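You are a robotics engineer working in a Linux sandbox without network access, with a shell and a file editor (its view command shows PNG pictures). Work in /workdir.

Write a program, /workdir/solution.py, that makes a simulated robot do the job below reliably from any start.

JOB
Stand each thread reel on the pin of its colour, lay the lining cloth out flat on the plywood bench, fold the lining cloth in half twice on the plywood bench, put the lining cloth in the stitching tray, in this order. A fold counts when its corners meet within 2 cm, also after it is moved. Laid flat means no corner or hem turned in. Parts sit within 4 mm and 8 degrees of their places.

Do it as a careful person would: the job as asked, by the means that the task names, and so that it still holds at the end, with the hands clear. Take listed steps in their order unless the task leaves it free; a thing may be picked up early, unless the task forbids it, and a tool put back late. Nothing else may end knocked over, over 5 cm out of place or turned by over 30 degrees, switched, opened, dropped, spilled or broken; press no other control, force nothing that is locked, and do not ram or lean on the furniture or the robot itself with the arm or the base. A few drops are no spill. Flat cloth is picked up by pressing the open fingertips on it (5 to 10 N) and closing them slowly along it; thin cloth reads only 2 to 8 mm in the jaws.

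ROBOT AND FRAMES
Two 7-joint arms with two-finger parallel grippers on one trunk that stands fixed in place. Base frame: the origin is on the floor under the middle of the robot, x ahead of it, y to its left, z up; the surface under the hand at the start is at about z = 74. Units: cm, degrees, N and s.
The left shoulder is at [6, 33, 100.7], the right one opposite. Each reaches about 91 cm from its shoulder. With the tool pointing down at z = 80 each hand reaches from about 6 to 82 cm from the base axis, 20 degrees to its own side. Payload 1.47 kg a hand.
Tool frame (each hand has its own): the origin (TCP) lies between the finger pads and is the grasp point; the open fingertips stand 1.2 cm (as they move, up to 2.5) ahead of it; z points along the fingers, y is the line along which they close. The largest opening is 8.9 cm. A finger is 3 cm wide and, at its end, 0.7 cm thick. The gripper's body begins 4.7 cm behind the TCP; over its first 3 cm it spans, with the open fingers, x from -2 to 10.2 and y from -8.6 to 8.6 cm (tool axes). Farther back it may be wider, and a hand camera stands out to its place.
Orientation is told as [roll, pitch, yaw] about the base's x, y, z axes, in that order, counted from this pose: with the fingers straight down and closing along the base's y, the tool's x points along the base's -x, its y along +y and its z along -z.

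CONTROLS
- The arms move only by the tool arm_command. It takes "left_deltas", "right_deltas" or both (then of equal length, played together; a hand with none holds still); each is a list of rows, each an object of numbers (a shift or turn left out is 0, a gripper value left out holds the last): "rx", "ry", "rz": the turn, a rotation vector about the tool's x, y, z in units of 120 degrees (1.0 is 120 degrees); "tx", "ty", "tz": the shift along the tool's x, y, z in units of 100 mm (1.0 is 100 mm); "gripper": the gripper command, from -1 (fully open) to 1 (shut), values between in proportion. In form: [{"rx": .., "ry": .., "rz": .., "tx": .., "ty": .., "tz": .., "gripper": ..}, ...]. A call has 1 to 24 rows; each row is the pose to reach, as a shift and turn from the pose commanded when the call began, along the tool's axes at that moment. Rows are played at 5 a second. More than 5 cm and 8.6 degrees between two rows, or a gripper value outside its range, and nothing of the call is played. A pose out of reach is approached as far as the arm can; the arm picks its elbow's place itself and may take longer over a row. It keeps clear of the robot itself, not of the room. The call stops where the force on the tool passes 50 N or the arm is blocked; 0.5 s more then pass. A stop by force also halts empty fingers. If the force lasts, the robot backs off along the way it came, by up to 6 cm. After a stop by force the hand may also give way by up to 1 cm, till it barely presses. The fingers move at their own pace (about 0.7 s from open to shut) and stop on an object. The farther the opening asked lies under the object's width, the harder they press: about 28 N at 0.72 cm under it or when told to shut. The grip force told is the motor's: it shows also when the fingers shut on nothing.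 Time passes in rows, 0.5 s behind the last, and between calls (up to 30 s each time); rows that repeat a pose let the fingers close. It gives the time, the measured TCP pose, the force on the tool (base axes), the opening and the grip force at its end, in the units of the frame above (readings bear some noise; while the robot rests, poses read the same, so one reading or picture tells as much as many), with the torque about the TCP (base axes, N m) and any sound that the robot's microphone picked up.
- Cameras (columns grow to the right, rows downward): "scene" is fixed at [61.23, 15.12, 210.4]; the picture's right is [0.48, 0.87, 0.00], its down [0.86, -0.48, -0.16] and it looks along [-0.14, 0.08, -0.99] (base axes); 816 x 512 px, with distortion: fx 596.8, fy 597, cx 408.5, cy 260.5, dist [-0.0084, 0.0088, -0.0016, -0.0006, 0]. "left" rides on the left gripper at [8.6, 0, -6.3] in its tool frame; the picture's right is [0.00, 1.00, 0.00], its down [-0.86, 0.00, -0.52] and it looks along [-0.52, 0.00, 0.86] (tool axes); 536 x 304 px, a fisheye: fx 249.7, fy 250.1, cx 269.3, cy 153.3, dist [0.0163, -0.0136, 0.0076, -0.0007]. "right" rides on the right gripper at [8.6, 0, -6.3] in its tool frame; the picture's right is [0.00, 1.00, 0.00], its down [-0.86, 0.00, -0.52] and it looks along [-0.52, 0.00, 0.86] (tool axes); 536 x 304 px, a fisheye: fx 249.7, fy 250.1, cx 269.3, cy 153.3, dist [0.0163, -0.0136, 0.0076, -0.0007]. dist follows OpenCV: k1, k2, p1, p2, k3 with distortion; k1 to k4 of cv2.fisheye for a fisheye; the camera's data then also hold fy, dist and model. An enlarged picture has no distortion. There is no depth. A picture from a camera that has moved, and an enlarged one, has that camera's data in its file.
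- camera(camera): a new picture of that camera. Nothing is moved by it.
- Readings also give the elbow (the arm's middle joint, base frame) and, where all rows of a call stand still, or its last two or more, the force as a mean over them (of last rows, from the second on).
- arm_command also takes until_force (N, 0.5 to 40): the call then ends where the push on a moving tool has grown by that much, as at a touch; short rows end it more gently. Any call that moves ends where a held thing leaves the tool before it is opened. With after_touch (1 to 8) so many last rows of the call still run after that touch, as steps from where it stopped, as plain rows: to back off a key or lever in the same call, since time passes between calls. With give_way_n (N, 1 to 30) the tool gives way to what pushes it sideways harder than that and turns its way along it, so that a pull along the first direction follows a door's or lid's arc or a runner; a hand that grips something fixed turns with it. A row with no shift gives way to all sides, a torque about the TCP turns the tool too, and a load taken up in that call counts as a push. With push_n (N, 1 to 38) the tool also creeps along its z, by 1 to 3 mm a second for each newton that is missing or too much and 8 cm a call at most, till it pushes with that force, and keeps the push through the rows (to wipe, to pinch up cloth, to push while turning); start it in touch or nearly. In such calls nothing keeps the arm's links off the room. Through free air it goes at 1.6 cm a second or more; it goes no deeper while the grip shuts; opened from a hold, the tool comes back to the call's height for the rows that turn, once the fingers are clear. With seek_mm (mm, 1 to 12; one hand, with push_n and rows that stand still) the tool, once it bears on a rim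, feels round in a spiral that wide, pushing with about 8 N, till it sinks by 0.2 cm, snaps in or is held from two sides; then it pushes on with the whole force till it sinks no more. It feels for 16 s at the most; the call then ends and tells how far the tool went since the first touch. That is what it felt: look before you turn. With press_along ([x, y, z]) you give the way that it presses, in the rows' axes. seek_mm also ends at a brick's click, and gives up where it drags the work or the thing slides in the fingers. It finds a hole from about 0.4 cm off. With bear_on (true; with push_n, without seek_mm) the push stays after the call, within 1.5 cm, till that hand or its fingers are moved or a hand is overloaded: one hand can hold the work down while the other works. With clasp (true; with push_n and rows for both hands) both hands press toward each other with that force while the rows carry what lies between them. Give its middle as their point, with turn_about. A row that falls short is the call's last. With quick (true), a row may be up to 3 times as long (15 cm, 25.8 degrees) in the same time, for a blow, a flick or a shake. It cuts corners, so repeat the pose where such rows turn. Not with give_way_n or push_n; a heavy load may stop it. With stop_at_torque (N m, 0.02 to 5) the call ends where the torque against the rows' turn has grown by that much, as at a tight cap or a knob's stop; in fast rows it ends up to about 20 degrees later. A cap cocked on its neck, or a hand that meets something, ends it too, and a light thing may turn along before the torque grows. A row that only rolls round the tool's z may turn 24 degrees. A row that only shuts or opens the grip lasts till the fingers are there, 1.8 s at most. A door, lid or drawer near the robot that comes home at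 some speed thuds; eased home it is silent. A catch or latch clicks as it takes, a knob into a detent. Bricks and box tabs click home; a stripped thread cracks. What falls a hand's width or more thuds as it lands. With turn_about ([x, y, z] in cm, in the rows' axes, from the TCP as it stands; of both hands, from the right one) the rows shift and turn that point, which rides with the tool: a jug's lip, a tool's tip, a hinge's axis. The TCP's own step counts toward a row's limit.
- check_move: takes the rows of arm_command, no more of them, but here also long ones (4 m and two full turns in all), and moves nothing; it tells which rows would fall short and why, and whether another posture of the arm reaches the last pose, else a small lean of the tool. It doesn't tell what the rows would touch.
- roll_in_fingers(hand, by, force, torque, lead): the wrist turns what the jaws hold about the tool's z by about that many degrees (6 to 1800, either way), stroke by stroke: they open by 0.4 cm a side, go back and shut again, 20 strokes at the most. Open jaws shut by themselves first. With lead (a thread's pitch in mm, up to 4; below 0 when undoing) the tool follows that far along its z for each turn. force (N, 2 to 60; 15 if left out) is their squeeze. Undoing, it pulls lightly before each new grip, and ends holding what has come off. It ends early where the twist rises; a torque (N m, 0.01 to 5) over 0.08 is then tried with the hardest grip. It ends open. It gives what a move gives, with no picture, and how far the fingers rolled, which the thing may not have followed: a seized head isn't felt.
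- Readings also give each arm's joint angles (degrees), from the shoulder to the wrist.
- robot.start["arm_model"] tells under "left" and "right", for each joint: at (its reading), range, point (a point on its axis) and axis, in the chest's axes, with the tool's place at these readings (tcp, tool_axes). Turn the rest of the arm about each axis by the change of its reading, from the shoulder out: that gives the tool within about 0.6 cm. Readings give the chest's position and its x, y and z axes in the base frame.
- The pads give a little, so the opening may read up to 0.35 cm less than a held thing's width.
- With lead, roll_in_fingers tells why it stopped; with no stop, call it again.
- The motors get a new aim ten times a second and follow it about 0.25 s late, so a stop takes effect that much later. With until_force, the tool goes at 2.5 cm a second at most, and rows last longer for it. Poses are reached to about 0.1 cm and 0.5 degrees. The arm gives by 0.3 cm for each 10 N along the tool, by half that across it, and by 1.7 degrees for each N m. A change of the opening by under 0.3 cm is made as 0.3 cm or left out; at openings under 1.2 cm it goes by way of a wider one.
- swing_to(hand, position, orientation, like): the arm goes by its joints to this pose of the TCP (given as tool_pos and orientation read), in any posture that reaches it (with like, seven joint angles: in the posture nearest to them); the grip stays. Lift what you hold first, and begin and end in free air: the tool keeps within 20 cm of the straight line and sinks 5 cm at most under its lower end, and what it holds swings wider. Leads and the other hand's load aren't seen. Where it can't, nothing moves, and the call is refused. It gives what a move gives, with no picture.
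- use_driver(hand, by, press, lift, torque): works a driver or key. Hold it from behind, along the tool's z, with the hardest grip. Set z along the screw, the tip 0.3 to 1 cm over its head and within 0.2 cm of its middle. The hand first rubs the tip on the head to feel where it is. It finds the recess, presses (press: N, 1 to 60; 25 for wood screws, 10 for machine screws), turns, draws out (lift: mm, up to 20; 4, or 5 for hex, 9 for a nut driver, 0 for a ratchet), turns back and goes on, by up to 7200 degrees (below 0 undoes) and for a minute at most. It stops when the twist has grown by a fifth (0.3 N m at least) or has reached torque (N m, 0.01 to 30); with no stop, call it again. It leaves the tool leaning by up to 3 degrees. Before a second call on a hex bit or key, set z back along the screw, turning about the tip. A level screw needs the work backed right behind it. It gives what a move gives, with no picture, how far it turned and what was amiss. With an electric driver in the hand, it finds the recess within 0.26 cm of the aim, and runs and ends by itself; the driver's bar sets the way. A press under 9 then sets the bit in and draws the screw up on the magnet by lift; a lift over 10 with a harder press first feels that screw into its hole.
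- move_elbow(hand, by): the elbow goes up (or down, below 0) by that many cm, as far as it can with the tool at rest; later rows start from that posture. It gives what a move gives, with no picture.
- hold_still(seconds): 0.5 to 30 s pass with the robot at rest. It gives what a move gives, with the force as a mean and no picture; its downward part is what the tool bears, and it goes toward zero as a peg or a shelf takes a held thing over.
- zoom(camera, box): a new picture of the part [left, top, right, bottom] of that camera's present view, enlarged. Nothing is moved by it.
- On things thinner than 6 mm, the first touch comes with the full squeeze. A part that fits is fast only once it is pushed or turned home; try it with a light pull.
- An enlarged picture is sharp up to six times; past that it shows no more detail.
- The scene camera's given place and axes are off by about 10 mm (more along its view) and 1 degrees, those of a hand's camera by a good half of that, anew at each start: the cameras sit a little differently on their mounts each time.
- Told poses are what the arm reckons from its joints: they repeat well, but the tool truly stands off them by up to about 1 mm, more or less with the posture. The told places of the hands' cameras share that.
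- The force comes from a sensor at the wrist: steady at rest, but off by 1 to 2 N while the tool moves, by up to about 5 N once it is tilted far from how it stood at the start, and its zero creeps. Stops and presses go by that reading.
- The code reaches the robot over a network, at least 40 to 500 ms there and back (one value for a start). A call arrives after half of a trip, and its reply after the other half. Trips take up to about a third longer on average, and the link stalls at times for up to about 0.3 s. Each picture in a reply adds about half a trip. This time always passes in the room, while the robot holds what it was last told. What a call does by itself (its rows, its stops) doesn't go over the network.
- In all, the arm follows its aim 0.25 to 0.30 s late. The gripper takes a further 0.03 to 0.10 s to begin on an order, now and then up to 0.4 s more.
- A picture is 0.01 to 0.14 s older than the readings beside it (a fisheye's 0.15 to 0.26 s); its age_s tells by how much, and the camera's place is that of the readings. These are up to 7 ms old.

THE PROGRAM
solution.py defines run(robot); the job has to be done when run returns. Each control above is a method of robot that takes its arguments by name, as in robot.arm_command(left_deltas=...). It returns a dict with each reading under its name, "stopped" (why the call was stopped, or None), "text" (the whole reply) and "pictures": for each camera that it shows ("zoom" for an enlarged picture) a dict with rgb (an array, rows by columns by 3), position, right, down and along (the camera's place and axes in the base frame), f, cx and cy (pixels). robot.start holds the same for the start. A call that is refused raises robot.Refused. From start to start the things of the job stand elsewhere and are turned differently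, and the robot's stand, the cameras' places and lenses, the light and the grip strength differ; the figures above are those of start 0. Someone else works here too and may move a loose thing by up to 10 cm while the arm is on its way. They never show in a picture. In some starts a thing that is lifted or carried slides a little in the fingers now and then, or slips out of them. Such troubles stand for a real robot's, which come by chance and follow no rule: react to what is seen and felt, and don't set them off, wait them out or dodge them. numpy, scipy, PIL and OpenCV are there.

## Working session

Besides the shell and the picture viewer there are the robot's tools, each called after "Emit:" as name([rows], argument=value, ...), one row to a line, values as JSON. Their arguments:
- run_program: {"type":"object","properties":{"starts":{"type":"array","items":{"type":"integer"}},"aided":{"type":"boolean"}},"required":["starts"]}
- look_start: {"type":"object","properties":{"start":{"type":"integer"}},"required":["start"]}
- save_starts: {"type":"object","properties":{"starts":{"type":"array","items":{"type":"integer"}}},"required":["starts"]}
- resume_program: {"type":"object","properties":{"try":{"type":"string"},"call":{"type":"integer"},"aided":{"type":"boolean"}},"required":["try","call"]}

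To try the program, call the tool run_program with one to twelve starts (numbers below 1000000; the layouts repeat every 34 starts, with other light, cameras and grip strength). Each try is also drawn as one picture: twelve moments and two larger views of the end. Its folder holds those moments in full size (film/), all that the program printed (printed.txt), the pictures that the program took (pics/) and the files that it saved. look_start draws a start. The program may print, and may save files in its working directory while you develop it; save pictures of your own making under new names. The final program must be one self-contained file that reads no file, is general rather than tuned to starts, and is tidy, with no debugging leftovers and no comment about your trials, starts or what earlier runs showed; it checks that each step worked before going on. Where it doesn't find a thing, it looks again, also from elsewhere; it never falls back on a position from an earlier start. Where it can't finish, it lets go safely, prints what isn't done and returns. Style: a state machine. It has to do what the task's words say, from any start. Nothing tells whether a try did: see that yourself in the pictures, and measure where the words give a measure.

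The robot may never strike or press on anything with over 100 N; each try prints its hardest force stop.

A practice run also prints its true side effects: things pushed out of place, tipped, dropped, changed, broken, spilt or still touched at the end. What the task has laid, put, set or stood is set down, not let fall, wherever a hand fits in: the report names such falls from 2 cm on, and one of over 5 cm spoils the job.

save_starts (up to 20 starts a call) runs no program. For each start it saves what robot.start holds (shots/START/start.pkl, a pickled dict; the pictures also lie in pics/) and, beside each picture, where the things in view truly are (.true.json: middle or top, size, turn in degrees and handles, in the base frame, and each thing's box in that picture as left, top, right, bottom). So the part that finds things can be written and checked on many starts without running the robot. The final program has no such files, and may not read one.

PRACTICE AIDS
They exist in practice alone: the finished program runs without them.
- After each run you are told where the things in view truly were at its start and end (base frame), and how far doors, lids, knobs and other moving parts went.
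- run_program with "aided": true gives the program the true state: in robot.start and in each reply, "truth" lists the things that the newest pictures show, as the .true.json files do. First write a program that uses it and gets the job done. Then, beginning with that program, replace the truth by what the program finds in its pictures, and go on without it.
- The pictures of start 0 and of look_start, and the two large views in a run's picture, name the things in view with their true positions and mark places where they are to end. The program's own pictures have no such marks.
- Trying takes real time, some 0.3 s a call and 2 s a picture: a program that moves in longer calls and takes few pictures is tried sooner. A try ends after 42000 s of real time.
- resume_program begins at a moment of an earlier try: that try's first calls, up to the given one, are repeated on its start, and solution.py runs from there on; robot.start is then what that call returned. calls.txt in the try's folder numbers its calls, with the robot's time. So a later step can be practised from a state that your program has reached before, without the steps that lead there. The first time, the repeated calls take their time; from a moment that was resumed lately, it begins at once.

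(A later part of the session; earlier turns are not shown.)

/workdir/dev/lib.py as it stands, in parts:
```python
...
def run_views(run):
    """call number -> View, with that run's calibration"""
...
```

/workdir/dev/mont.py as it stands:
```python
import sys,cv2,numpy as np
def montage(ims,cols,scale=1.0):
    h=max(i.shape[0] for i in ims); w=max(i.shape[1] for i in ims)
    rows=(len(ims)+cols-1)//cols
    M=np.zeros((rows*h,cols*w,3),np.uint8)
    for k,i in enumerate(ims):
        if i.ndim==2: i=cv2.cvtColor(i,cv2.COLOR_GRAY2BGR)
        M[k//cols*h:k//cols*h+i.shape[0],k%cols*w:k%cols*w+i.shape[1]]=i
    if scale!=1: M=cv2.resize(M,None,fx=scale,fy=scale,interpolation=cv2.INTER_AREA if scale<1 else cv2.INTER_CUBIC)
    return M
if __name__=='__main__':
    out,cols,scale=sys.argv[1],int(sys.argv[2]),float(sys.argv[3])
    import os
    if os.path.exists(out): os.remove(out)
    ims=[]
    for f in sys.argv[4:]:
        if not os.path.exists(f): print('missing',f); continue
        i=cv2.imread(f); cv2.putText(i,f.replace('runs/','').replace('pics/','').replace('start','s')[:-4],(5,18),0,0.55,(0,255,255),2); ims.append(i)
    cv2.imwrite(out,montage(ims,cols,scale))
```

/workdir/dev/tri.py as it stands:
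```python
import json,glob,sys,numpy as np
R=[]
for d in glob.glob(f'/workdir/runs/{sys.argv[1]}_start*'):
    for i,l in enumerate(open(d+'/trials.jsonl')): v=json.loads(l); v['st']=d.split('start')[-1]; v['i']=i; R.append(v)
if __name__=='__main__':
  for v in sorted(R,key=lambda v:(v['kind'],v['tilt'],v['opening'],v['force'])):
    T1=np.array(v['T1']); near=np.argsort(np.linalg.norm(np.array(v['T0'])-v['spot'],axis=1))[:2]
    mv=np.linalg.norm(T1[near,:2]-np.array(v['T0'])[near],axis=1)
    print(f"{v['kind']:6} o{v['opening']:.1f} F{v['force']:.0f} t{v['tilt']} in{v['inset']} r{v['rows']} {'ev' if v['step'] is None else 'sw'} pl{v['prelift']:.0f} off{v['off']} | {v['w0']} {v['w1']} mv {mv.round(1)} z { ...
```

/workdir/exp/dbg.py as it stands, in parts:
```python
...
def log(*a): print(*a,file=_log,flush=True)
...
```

View /workdir/tmp/a.png

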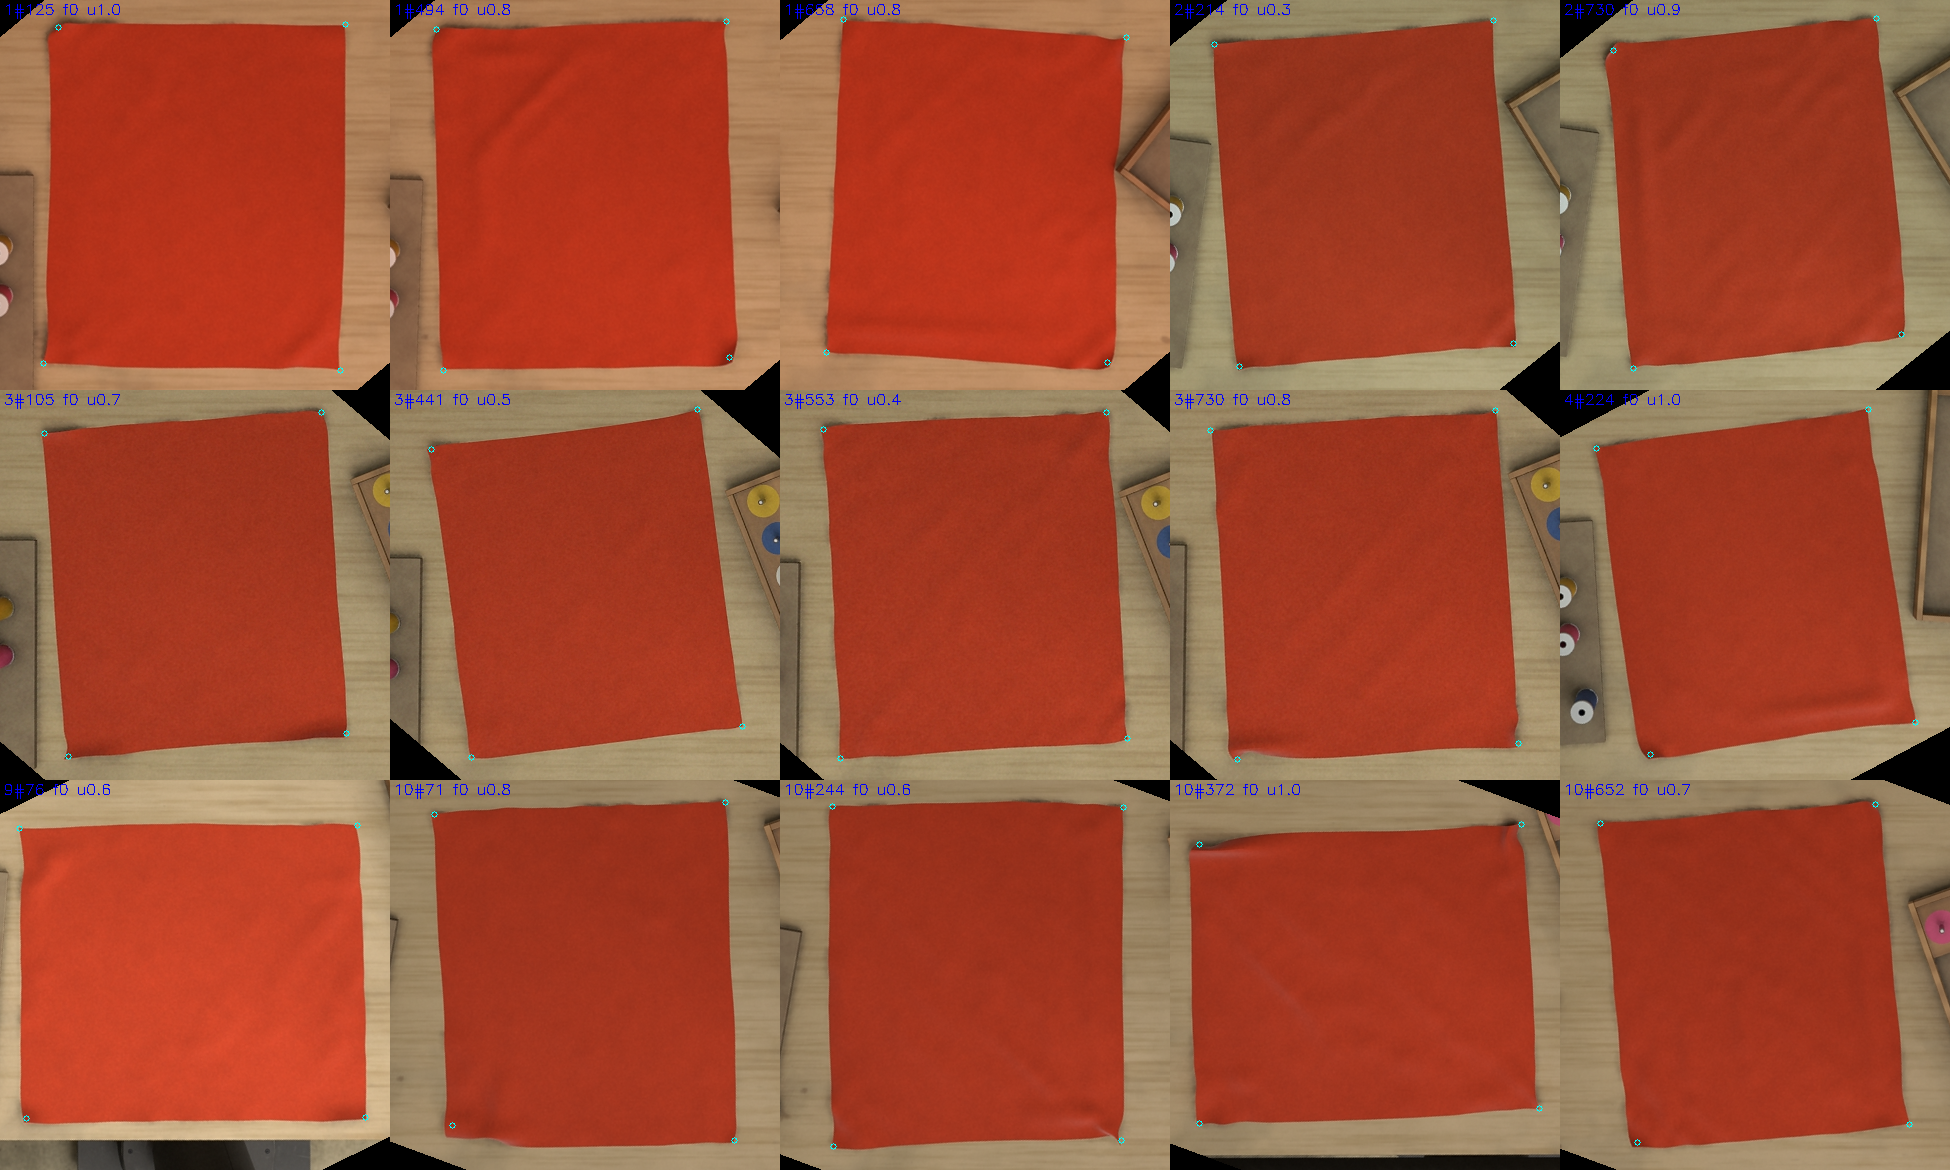

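```bash
cd /workdir/dev && python looks.py 015 1 2 3 8 9 f=x min=1380 size=310 cols=6 n=30
```

```text
30
```

View /workdir/tmp/a.png

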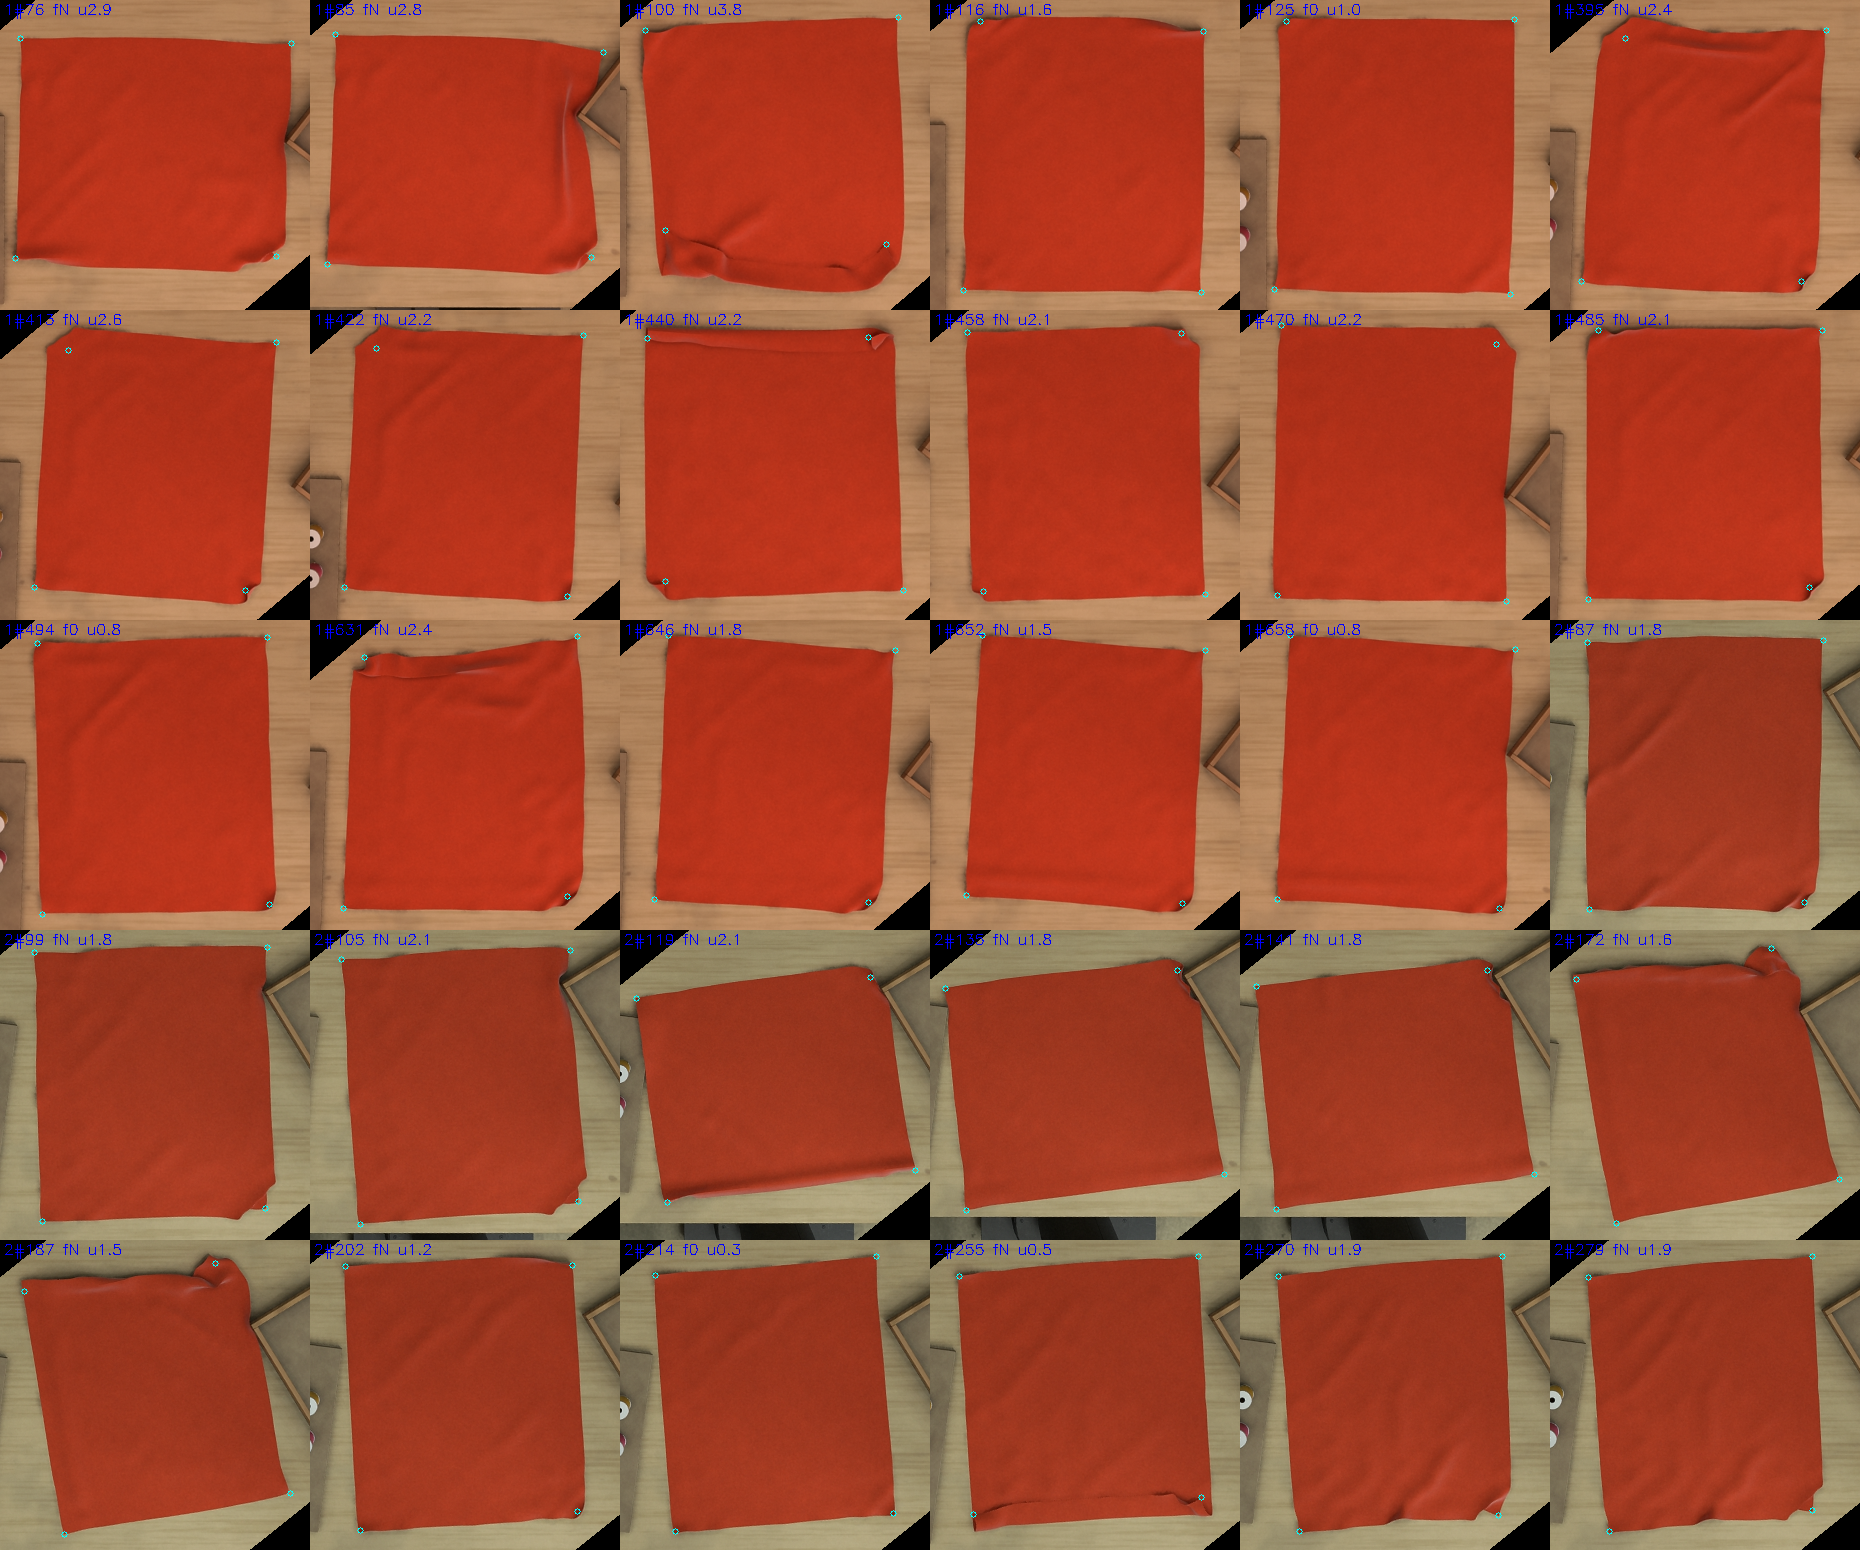

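```bash
cd /workdir/dev && cat > ev.py <<'E'
"""events of a run's cloth stage"""
import re,glob,sys,json,ast,numpy as np
np.set_printoptions(precision=1,suppress=True,linewidth=200)
def events(run):
    """list of states: dict(name, lines, C0, C1, P, t, look)"""
    out=[];C=None;P=None;t=0;n=0;cur=None
    for l in open(f'/workdir/runs/{run}/log.txt'):
        m=re.match(r'  #(\d+)(?: \[([\d.]+)s)?',l)
        if m: n=int(m.group(1)); t=float(m.group(2) or t)
        if l.startswith('PARAM'): P=ast.literal_eval(l[6:])
        elif l.startswith('STATE'): cur=dict(name=l.split()[1].replace('_cloth',''),lines=[],Cs=[],C0=C,P=P,t=t,n=n,run=run); out.append(cur)
        elif l.startswith('      C '):
            C=np.array([[float(x) for x in p.split(',')] for p in l.split()[1:5]]); cur['Cs'].append((n,t,C))
        elif l.startswith('  LOOK'):
            m=re.search(r'area (\d+).*uneven ([\d.]+) folds (\w+)',l); cur.update(area=int(m.group(1)),u=float(m.group(2)),f=m.group(3),nl=n)
            k=re.search(r'\(([\d.]+), (\[\[.*\]\])\)',l)
            if k: C=np.array(ast.literal_eval(k.group(2))); cur['open']=float(k.group(1))
        if cur is not None: cur['lines'].append(l); cur['C1']=C
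    return out
def runs(N): return [d.split('/')[-1] for d in sorted(glob.glob(f'/workdir/runs/{N}_start*'),key=lambda d:int(d.split('start')[-1]))]
def pinches(e):
    return [(m.group(1),np.array(m.group(2).split(),float),float(m.group(3)),m.group(4)=='True',float(m.group(5))) for l in e['lines'] for m in [re.match(r'  PINCH (\w+) spot \[(.*?)\] in (-?\d+).*ridge (\w+).* w ([\d.]+)',l)] if m]
E
cat > f1.py <<'E'
from ev import *
for r in runs(sys.argv[1]):
    E=events(r)
    for i,e in enumerate(E[:-1]):
        if e['name']=='fold' and E[i-1]['f']=='0' and E[i+1]['name']=='look_at' and len(e['Cs'])>5:
            C0=e['C0']; C1=E[i+1]['C1']; back=-np.array(ast.literal_eval(re.search(r'closed (\[\[.*?\]\])',''.join(E[i+1]['lines'])).group(1))[0]) if E[i+1]['f']=='1' else None
            if back is None: continue
            back/=np.linalg.norm(back); side=np.array([-back[1],back[0]])
            a0=C0[:,:2]@back; top=a0>a0.mean(); o=np.lexsort((~top,C0[:,:2]@side>(C0[:,:2]@side).mean()))
            hang=[c for n,t,c in e['Cs']][-3]
            a=C1[:,:2]@back; s=C1[:,:2]@side
            print(f"{r[9:]:>2}#{e['n']:<4} lean{e['P']['lean'][0]:.0f} d{e['P']['drag'][0]:.0f}",' | '.join(f"{'T' if top[k] else 'B'} z{C0[k,2]-74.1:.1f} ->{a[k]-a.max():+.1f} s{abs(s[k]-s.mean())-18.5:+.1f} z{C1[k,2]-74.1:.1f}" for k in o))
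E
python f1.py 015; python - <<'E'
from ev import *
# curl over time when untouched
R=[]
for r in runs('015'):
    for e in events(r):
        if e['name']=='smooth' and len(e['Cs'])>3:
            for k in range(4):
                z=[c[k] for n,t,c in e['Cs']]; 
                if z[0][2]>74.8 and np.ptp(np.array(z)[:,:2],axis=0).max()<.35: R.append((e['Cs'][-1][1]-e['Cs'][0][1],z[0][2]-74.1,z[-1][2]-74.1))
print(np.array(R)[:14].T)
E
```

```text
 1#125  lean20 d1 T z0.0 ->-0.2 s+0.1 z0.0 | B z0.0 ->-4.0 s-0.2 z0.0 | T z0.0 ->+0.0 s-0.5 z0.0 | B z0.3 ->-0.2 s+0.4 z0.0
 1#494  lean35 d1 T z0.7 ->+0.0 s+0.4 z1.6 | B z2.4 ->-1.6 s-1.3 z0.0 | T z0.0 ->-0.5 s-0.8 z0.0 | B z0.0 ->-0.7 s-0.2 z0.0
 1#658  lean20 d0 T z0.0 ->-1.2 s-0.1 z0.4 | B z0.0 ->-1.1 s-0.2 z0.3 | T z1.7 ->-0.7 s-0.5 z1.7 | B z0.2 ->+0.0 s+0.2 z0.0
 2#214  lean35 d1 T z1.3 ->-0.2 s-0.5 z0.7 | B z1.0 ->-5.6 s-0.3 z0.0 | T z1.5 ->+0.0 s-0.8 z3.3 | B z0.5 ->-2.1 s+0.0 z0.0
 2#730  lean0 d1 T z0.4 ->+0.0 s+0.4 z0.6 | B z1.7 ->-1.7 s-1.5 z0.0 | T z1.1 ->-0.9 s-1.1 z1.2 | B z0.3 ->-0.9 s+0.0 z0.4
 3#105  lean35 d0 T z1.0 ->-0.8 s-0.0 z0.0 | B z1.2 ->-4.1 s-0.3 z0.0 | T z1.7 ->+0.0 s-0.2 z1.3 | B z0.9 ->-2.4 s-0.2 z0.0
 3#441  lean35 d1 T z0.0 ->+0.0 s-0.0 z1.1 | B z1.9 ->-0.2 s+0.4 z0.0 | T z0.0 ->-0.5 s+0.2 z0.1 | B z0.6 ->-0.5 s+0.2 z0.0
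 3#553  lean20 d1 T z0.0 ->-1.4 s+0.4 z0.4 | B z1.2 ->-1.6 s+0.1 z0.2 | T z0.0 ->+0.0 s+0.1 z0.2 | B z0.5 ->-0.4 s+0.4 z0.0
 3#730  lean20 d1 T z0.7 ->+0.0 s-0.2 z0.6 | B z0.0 ->-2.1 s-1.1 z0.6 | T z1.3 ->-2.6 s-0.9 z2.4 | B z0.0 ->-4.8 s-0.4 z1.2
 9#76   lean20 d0 T z1.2 ->-0.1 s-0.1 z1.0 | B z1.9 ->+0.0 s+0.3 z0.0 | T z0.0 ->-0.9 s+0.0 z0.1 | B z0.0 ->-0.3 s+0.2 z0.0
10#71   lean20 d1 T z0.0 ->-0.3 s-0.2 z0.1 | B z0.4 ->+0.0 s+0.3 z0.0 | T z0.6 ->-0.3 s+0.1 z0.6 | B z0.4 ->-0.1 s+0.0 z0.0
10#244  lean0 d0 T z0.4 ->+0.0 s+0.1 z1.0 | B z1.4 ->-0.2 s+0.1 z0.0 | T z0.0 ->-0.6 s+0.2 z0.1 | B z0.5 ->-0.6 s+0.2 z0.0
10#372  lean35 d1 T z0.1 ->-2.6 s+0.8 z0.0 | B z0.3 ->+0.0 s-0.9 z1.9 | T z0.7 ->-0.9 s-1.0 z0.6 | B z0.3 ->-0.9 s+0.8 z0.2
10#652  lean20 d0 T z1.7 ->-0.7 s-0.8 z1.8 | B z0.4 ->+0.0 s+0.6 z0.0 | T z0.0 ->-1.9 s+0.4 z0.5 | B z1.4 ->-2.0 s-0.6 z0.0
13#125  lean35 d1 T z0.0 ->-0.1 s+0.4 z0.0 | B z1.0 ->+0.0 s+0.0 z0.0 | T z0.0 ->-1.9 s+0.1 z0.5 | B z0.3 ->-1.9 s+0.4 z0.5
13#634  lean20 d1 T z0.0 ->-1.3 s+0.4 z0.3 | B z0.0 ->-1.5 s+0.1 z0.2 | T z0.0 ->-0.2 s+0.1 z0.3 | B z0.0 ->+0.0 s+0.4 z0.2
16#108  lean0 d1 T z2.6 ->+0.0 s-0.2 z2.6 | B z2.0 ->-3.0 s-0.8 z0.0 | T z2.0 ->-1.0 s-1.5 z2.7 | B z0.3 ->-3.1 s+0.5 z0.0
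16#222  lean20 d0 T z0.5 ->+0.0 s-0.1 z0.4 | B z0.2 ->-0.2 s+0.1 z0.0 | T z1.5 ->-1.0 s-0.3 z1.9 | B z0.0 ->-1.0 s+0.3 z0.4
16#371  lean35 d1 T z0.0 ->+0.0 s-0.1 z0.3 | B z0.4 ->-0.8 s-0.1 z0.0 | T z0.4 ->-2.3 s+0.2 z2.1 | B z0.0 ->-3.6 s-0.5 z-0.1
16#543  lean35 d0 T z0.0 ->+0.0 s+0.0 z0.1 | B z0.8 ->-0.3 s+0.0 z0.0 | T z0.0 ->-0.2 s+0.2 z0.3 | B z0.9 ->-0.5 s-0.2 z0.4
17#91   lean20 d0 T z0.7 ->-0.7 s+0.0 z0.7 | B z0.0 ->-1.3 s+0.3 z0.0 | T z-1.2 ->-0.2 s+0.3 z0.0 | B z0.1 ->+0.0 s+0.1 z0.0
17#684  lean35 d0 T z1.6 ->-0.3 s-0.6 z1.7 | B z0.0 ->-1.9 s+0.8 z0.0 | T z0.4 ->-0.4 s+0.4 z0.8 | B z1.8 ->+0.0 s-0.1 z0.0
20#164  lean35 d1 T z0.0 ->+0.0 s+0.3 z0.1 | B z0.0 ->-0.1 s+0.1 z0.0 | T z0.4 ->-0.2 s+0.2 z0.5 | B z0.0 ->-0.4 s+0.2 z0.1
20#445  lean0 d1 T z0.0 ->-0.1 s-0.4 z0.1 | B z1.1 ->-0.1 s+0.5 z0.0 | T z0.6 ->+0.0 s+0.2 z0.4 | B z0.6 ->-0.1 s-0.2 z0.4
22#279  lean20 d0 T z0.3 ->-1.7 s-0.0 z2.1 | B z1.4 ->-3.1 s-0.2 z-0.1 | T z0.0 ->+0.0 s-0.2 z0.3 | B z0.0 ->-0.1 s-0.0 z0.2
22#378  lean0 d1 T z0.0 ->-0.9 s-0.8 z0.2 | B z0.5 ->-1.8 s+0.7 z0.0 | T z0.0 ->+0.0 s+0.4 z0.0 | B z0.1 ->-0.4 s-0.6 z0.0
[[20.5 13.6 13.6 22.7 13.8 13.8 22.  24.2 35.1 22.2 15.5 44.4 19.9 19.9]
 [ 1.   0.9  0.8  2.3  1.7  1.2  1.1  1.   1.3  2.2  0.9  1.   1.   2.3]
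 [ 1.   0.9  0.8  2.3  1.7  1.3  1.1  1.   1.   2.1  0.9  1.   1.   2.1]]
```

```bash
cd /workdir/dev && cat > trp.py <<'E'
import sys,glob,json,numpy as np,cv2
from PIL import Image
from lib import run_views
sys.argv=[sys.argv[0]]+sys.argv[1:]
from tri import R
want=sys.argv[2:]; ims=[]; Vs={}
for w in want:
    v=[v for v in R if f"{v['st']}#{v['pic']}"==w][0]; run=f"{sys.argv[1]}_start{v['st']}"
    Vs.setdefault(run,run_views(run)); im=Vs[run][v['pic']].rgb
    im=cv2.resize(np.ascontiguousarray(im[110:304,150:390]),None,fx=1.9,fy=1.9,interpolation=cv2.INTER_CUBIC)
    cv2.putText(im,f"{w} {v['kind']} o{v['opening']:.1f} w{v['w1']} cam{v['cam']:.0f}",(3,16),0,.55,(0,255,255),1); ims.append(im)
while len(ims)%4: ims.append(ims[0]*0)
Image.fromarray(np.vstack([np.hstack(ims[i:i+4]) for i in range(0,len(ims),4)])).save('/workdir/tmp/a.png')
E
python trp.py 015 13#691 16#291 10#262 16#255 10#106 1#677 10#114 10#671 13#673 22#410 10#298 3#148 16#283 13#701 1#572 9#140
```

```text
(no output)
```

View /workdir/tmp/a.png

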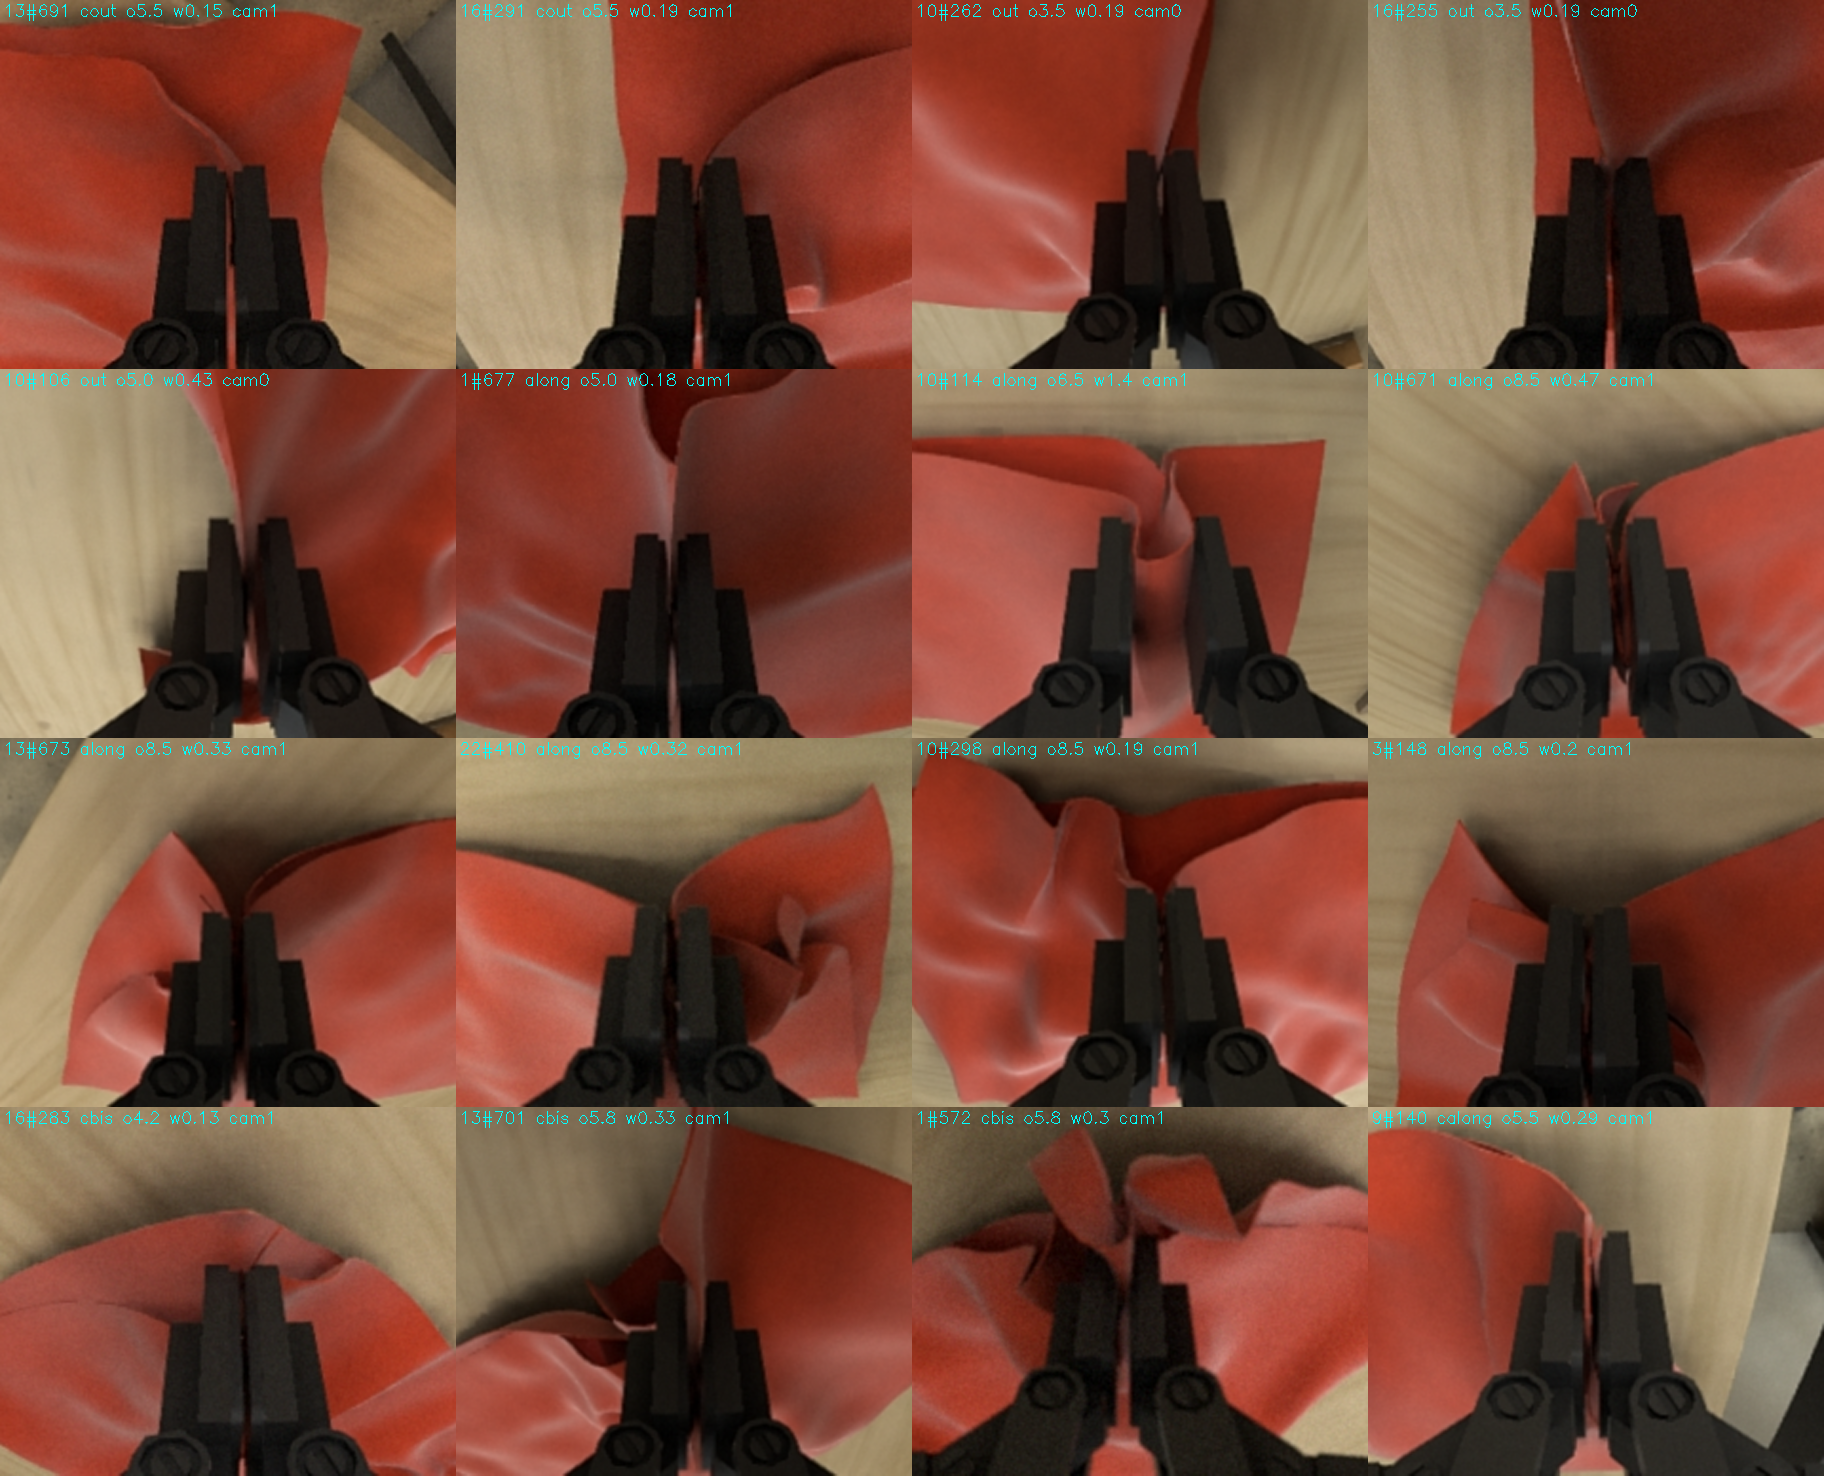

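```bash
cd /workdir/dev && cat > hc.py <<'E'
from ev import *
def way(a): return np.array([np.cos(np.radians(a)),np.sin(np.radians(a))])
rows=[]
for r in runs(sys.argv[1]):
    E=events(r)
    for i,e in enumerate(E[:-2]):
        if e['name']!='lift' or E[i+1]['name']!='lay' or E[i+2]['name']!='look_at' or 'area' not in E[i+2]: continue
        ps=pinches(e); lay=E[i+1]
        if len(ps)!=2: continue
        L=[l for l in lay['lines'] if 'LETGO' in l]
        if not L: continue
        L=L[0]; iron='iron True' in L; away=' away True' in L; yaw=float(re.search(r'yaw (-?[\d.]+)',L).group(1)); fw=way(yaw)*(1 if away else -1)
        # corners right after the pinch
        k0=[j for j,l in enumerate(e['lines']) if l.startswith('  PINCH')][0]; Cp=np.array([[float(x) for x in p.split(',')] for p in [l for l in e['lines'][:k0] if l.startswith('      C ')][-1].split()[1:5]])
        for h,spot,sw,ridge,w in ps:
            k=np.argmin(np.linalg.norm(Cp[:,:2]-spot,axis=1)); d0=e['C0'][k,:2]-spot
            if np.linalg.norm(Cp[k,:2]-spot)>4.5: continue
            m=re.search(h+r' \[(.*?)\] h(-?\d+) l\[(.*?)\]',L); s2=np.array(m.group(1).split(),float); hd=float(m.group(2)); ln=np.array(m.group(3).split(),float)
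            out=np.array([-fw[1],fw[0]]); out*=np.sign(out[1])*(1 if h=='left' else -1)
            Cl=lay['Cs'][0][2][k]; C2=E[i+2]['C1'][k]
            rows.append(dict(r=r[9:],n=e['n'],ridge=ridge,w=w,a0=E[i-1].get('area',0),a1=E[i+2]['area'],z0=e['C0'][k,2]-74.1,d0=-d0@way(sw),zp=Cp[k,2]-74.1,dp=-(Cp[k,:2]-spot)@way(sw),flip=abs(way(hd+90)@fw),
              fl=(Cl[:2]-s2)@fw,ol=(Cl[:2]-s2)@out,zl=Cl[2]-74.1,f=(C2[:2]-s2)@fw,o=(C2[:2]-s2)@out,z=C2[2]-74.1,iron=iron,away=away,turn='flip True' in L or (' away True' in L)!=('wanted_away True' in L),tip=ln@fw,tilt=ln@out))
if __name__=='__main__':
  R=[v for v in rows if not v['ridge'] and v['a1']>1380]
  print(len(R))
  for v in sorted(R,key=lambda v:(v['turn'],v['flip']<.8,v['zp']))[::2]:
    print(f"{v['r']:>2}#{v['n']:<4}{v['a0']:5}>{v['a1']} z0 {v['z0']:.1f} d0 {v['d0']:+.1f} | w{v['w']:.2f} zp {v['zp']:.1f} dp {v['dp']:+.1f} | {'T' if v['turn'] else '-'} al{v['flip']:.1f} tip{v['tip']:+.0f} | laid f{v['fl']:+.1f} o{v['ol']:+.1f} z{v['zl']:.1f} | f{v['f']:+.1f} o{v['o']:+.1f} z{v['z']:.1f}")
E
python hc.py 015
```

```text
Traceback (most recent call last):
  File "/workdir/dev/hc.py", line 18, in <module>
    m=re.search(h+r' \[(.*?)\] h(-?\d+) l\[(.*?)\]',L); s2=np.array(m.group(1).split(),float); hd=float(m.group(2)); ln=np.array(m.group(3).split(),float)
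                                                                    ^^^^^^^
AttributeError: 'NoneType' object has no attribute 'group'
```

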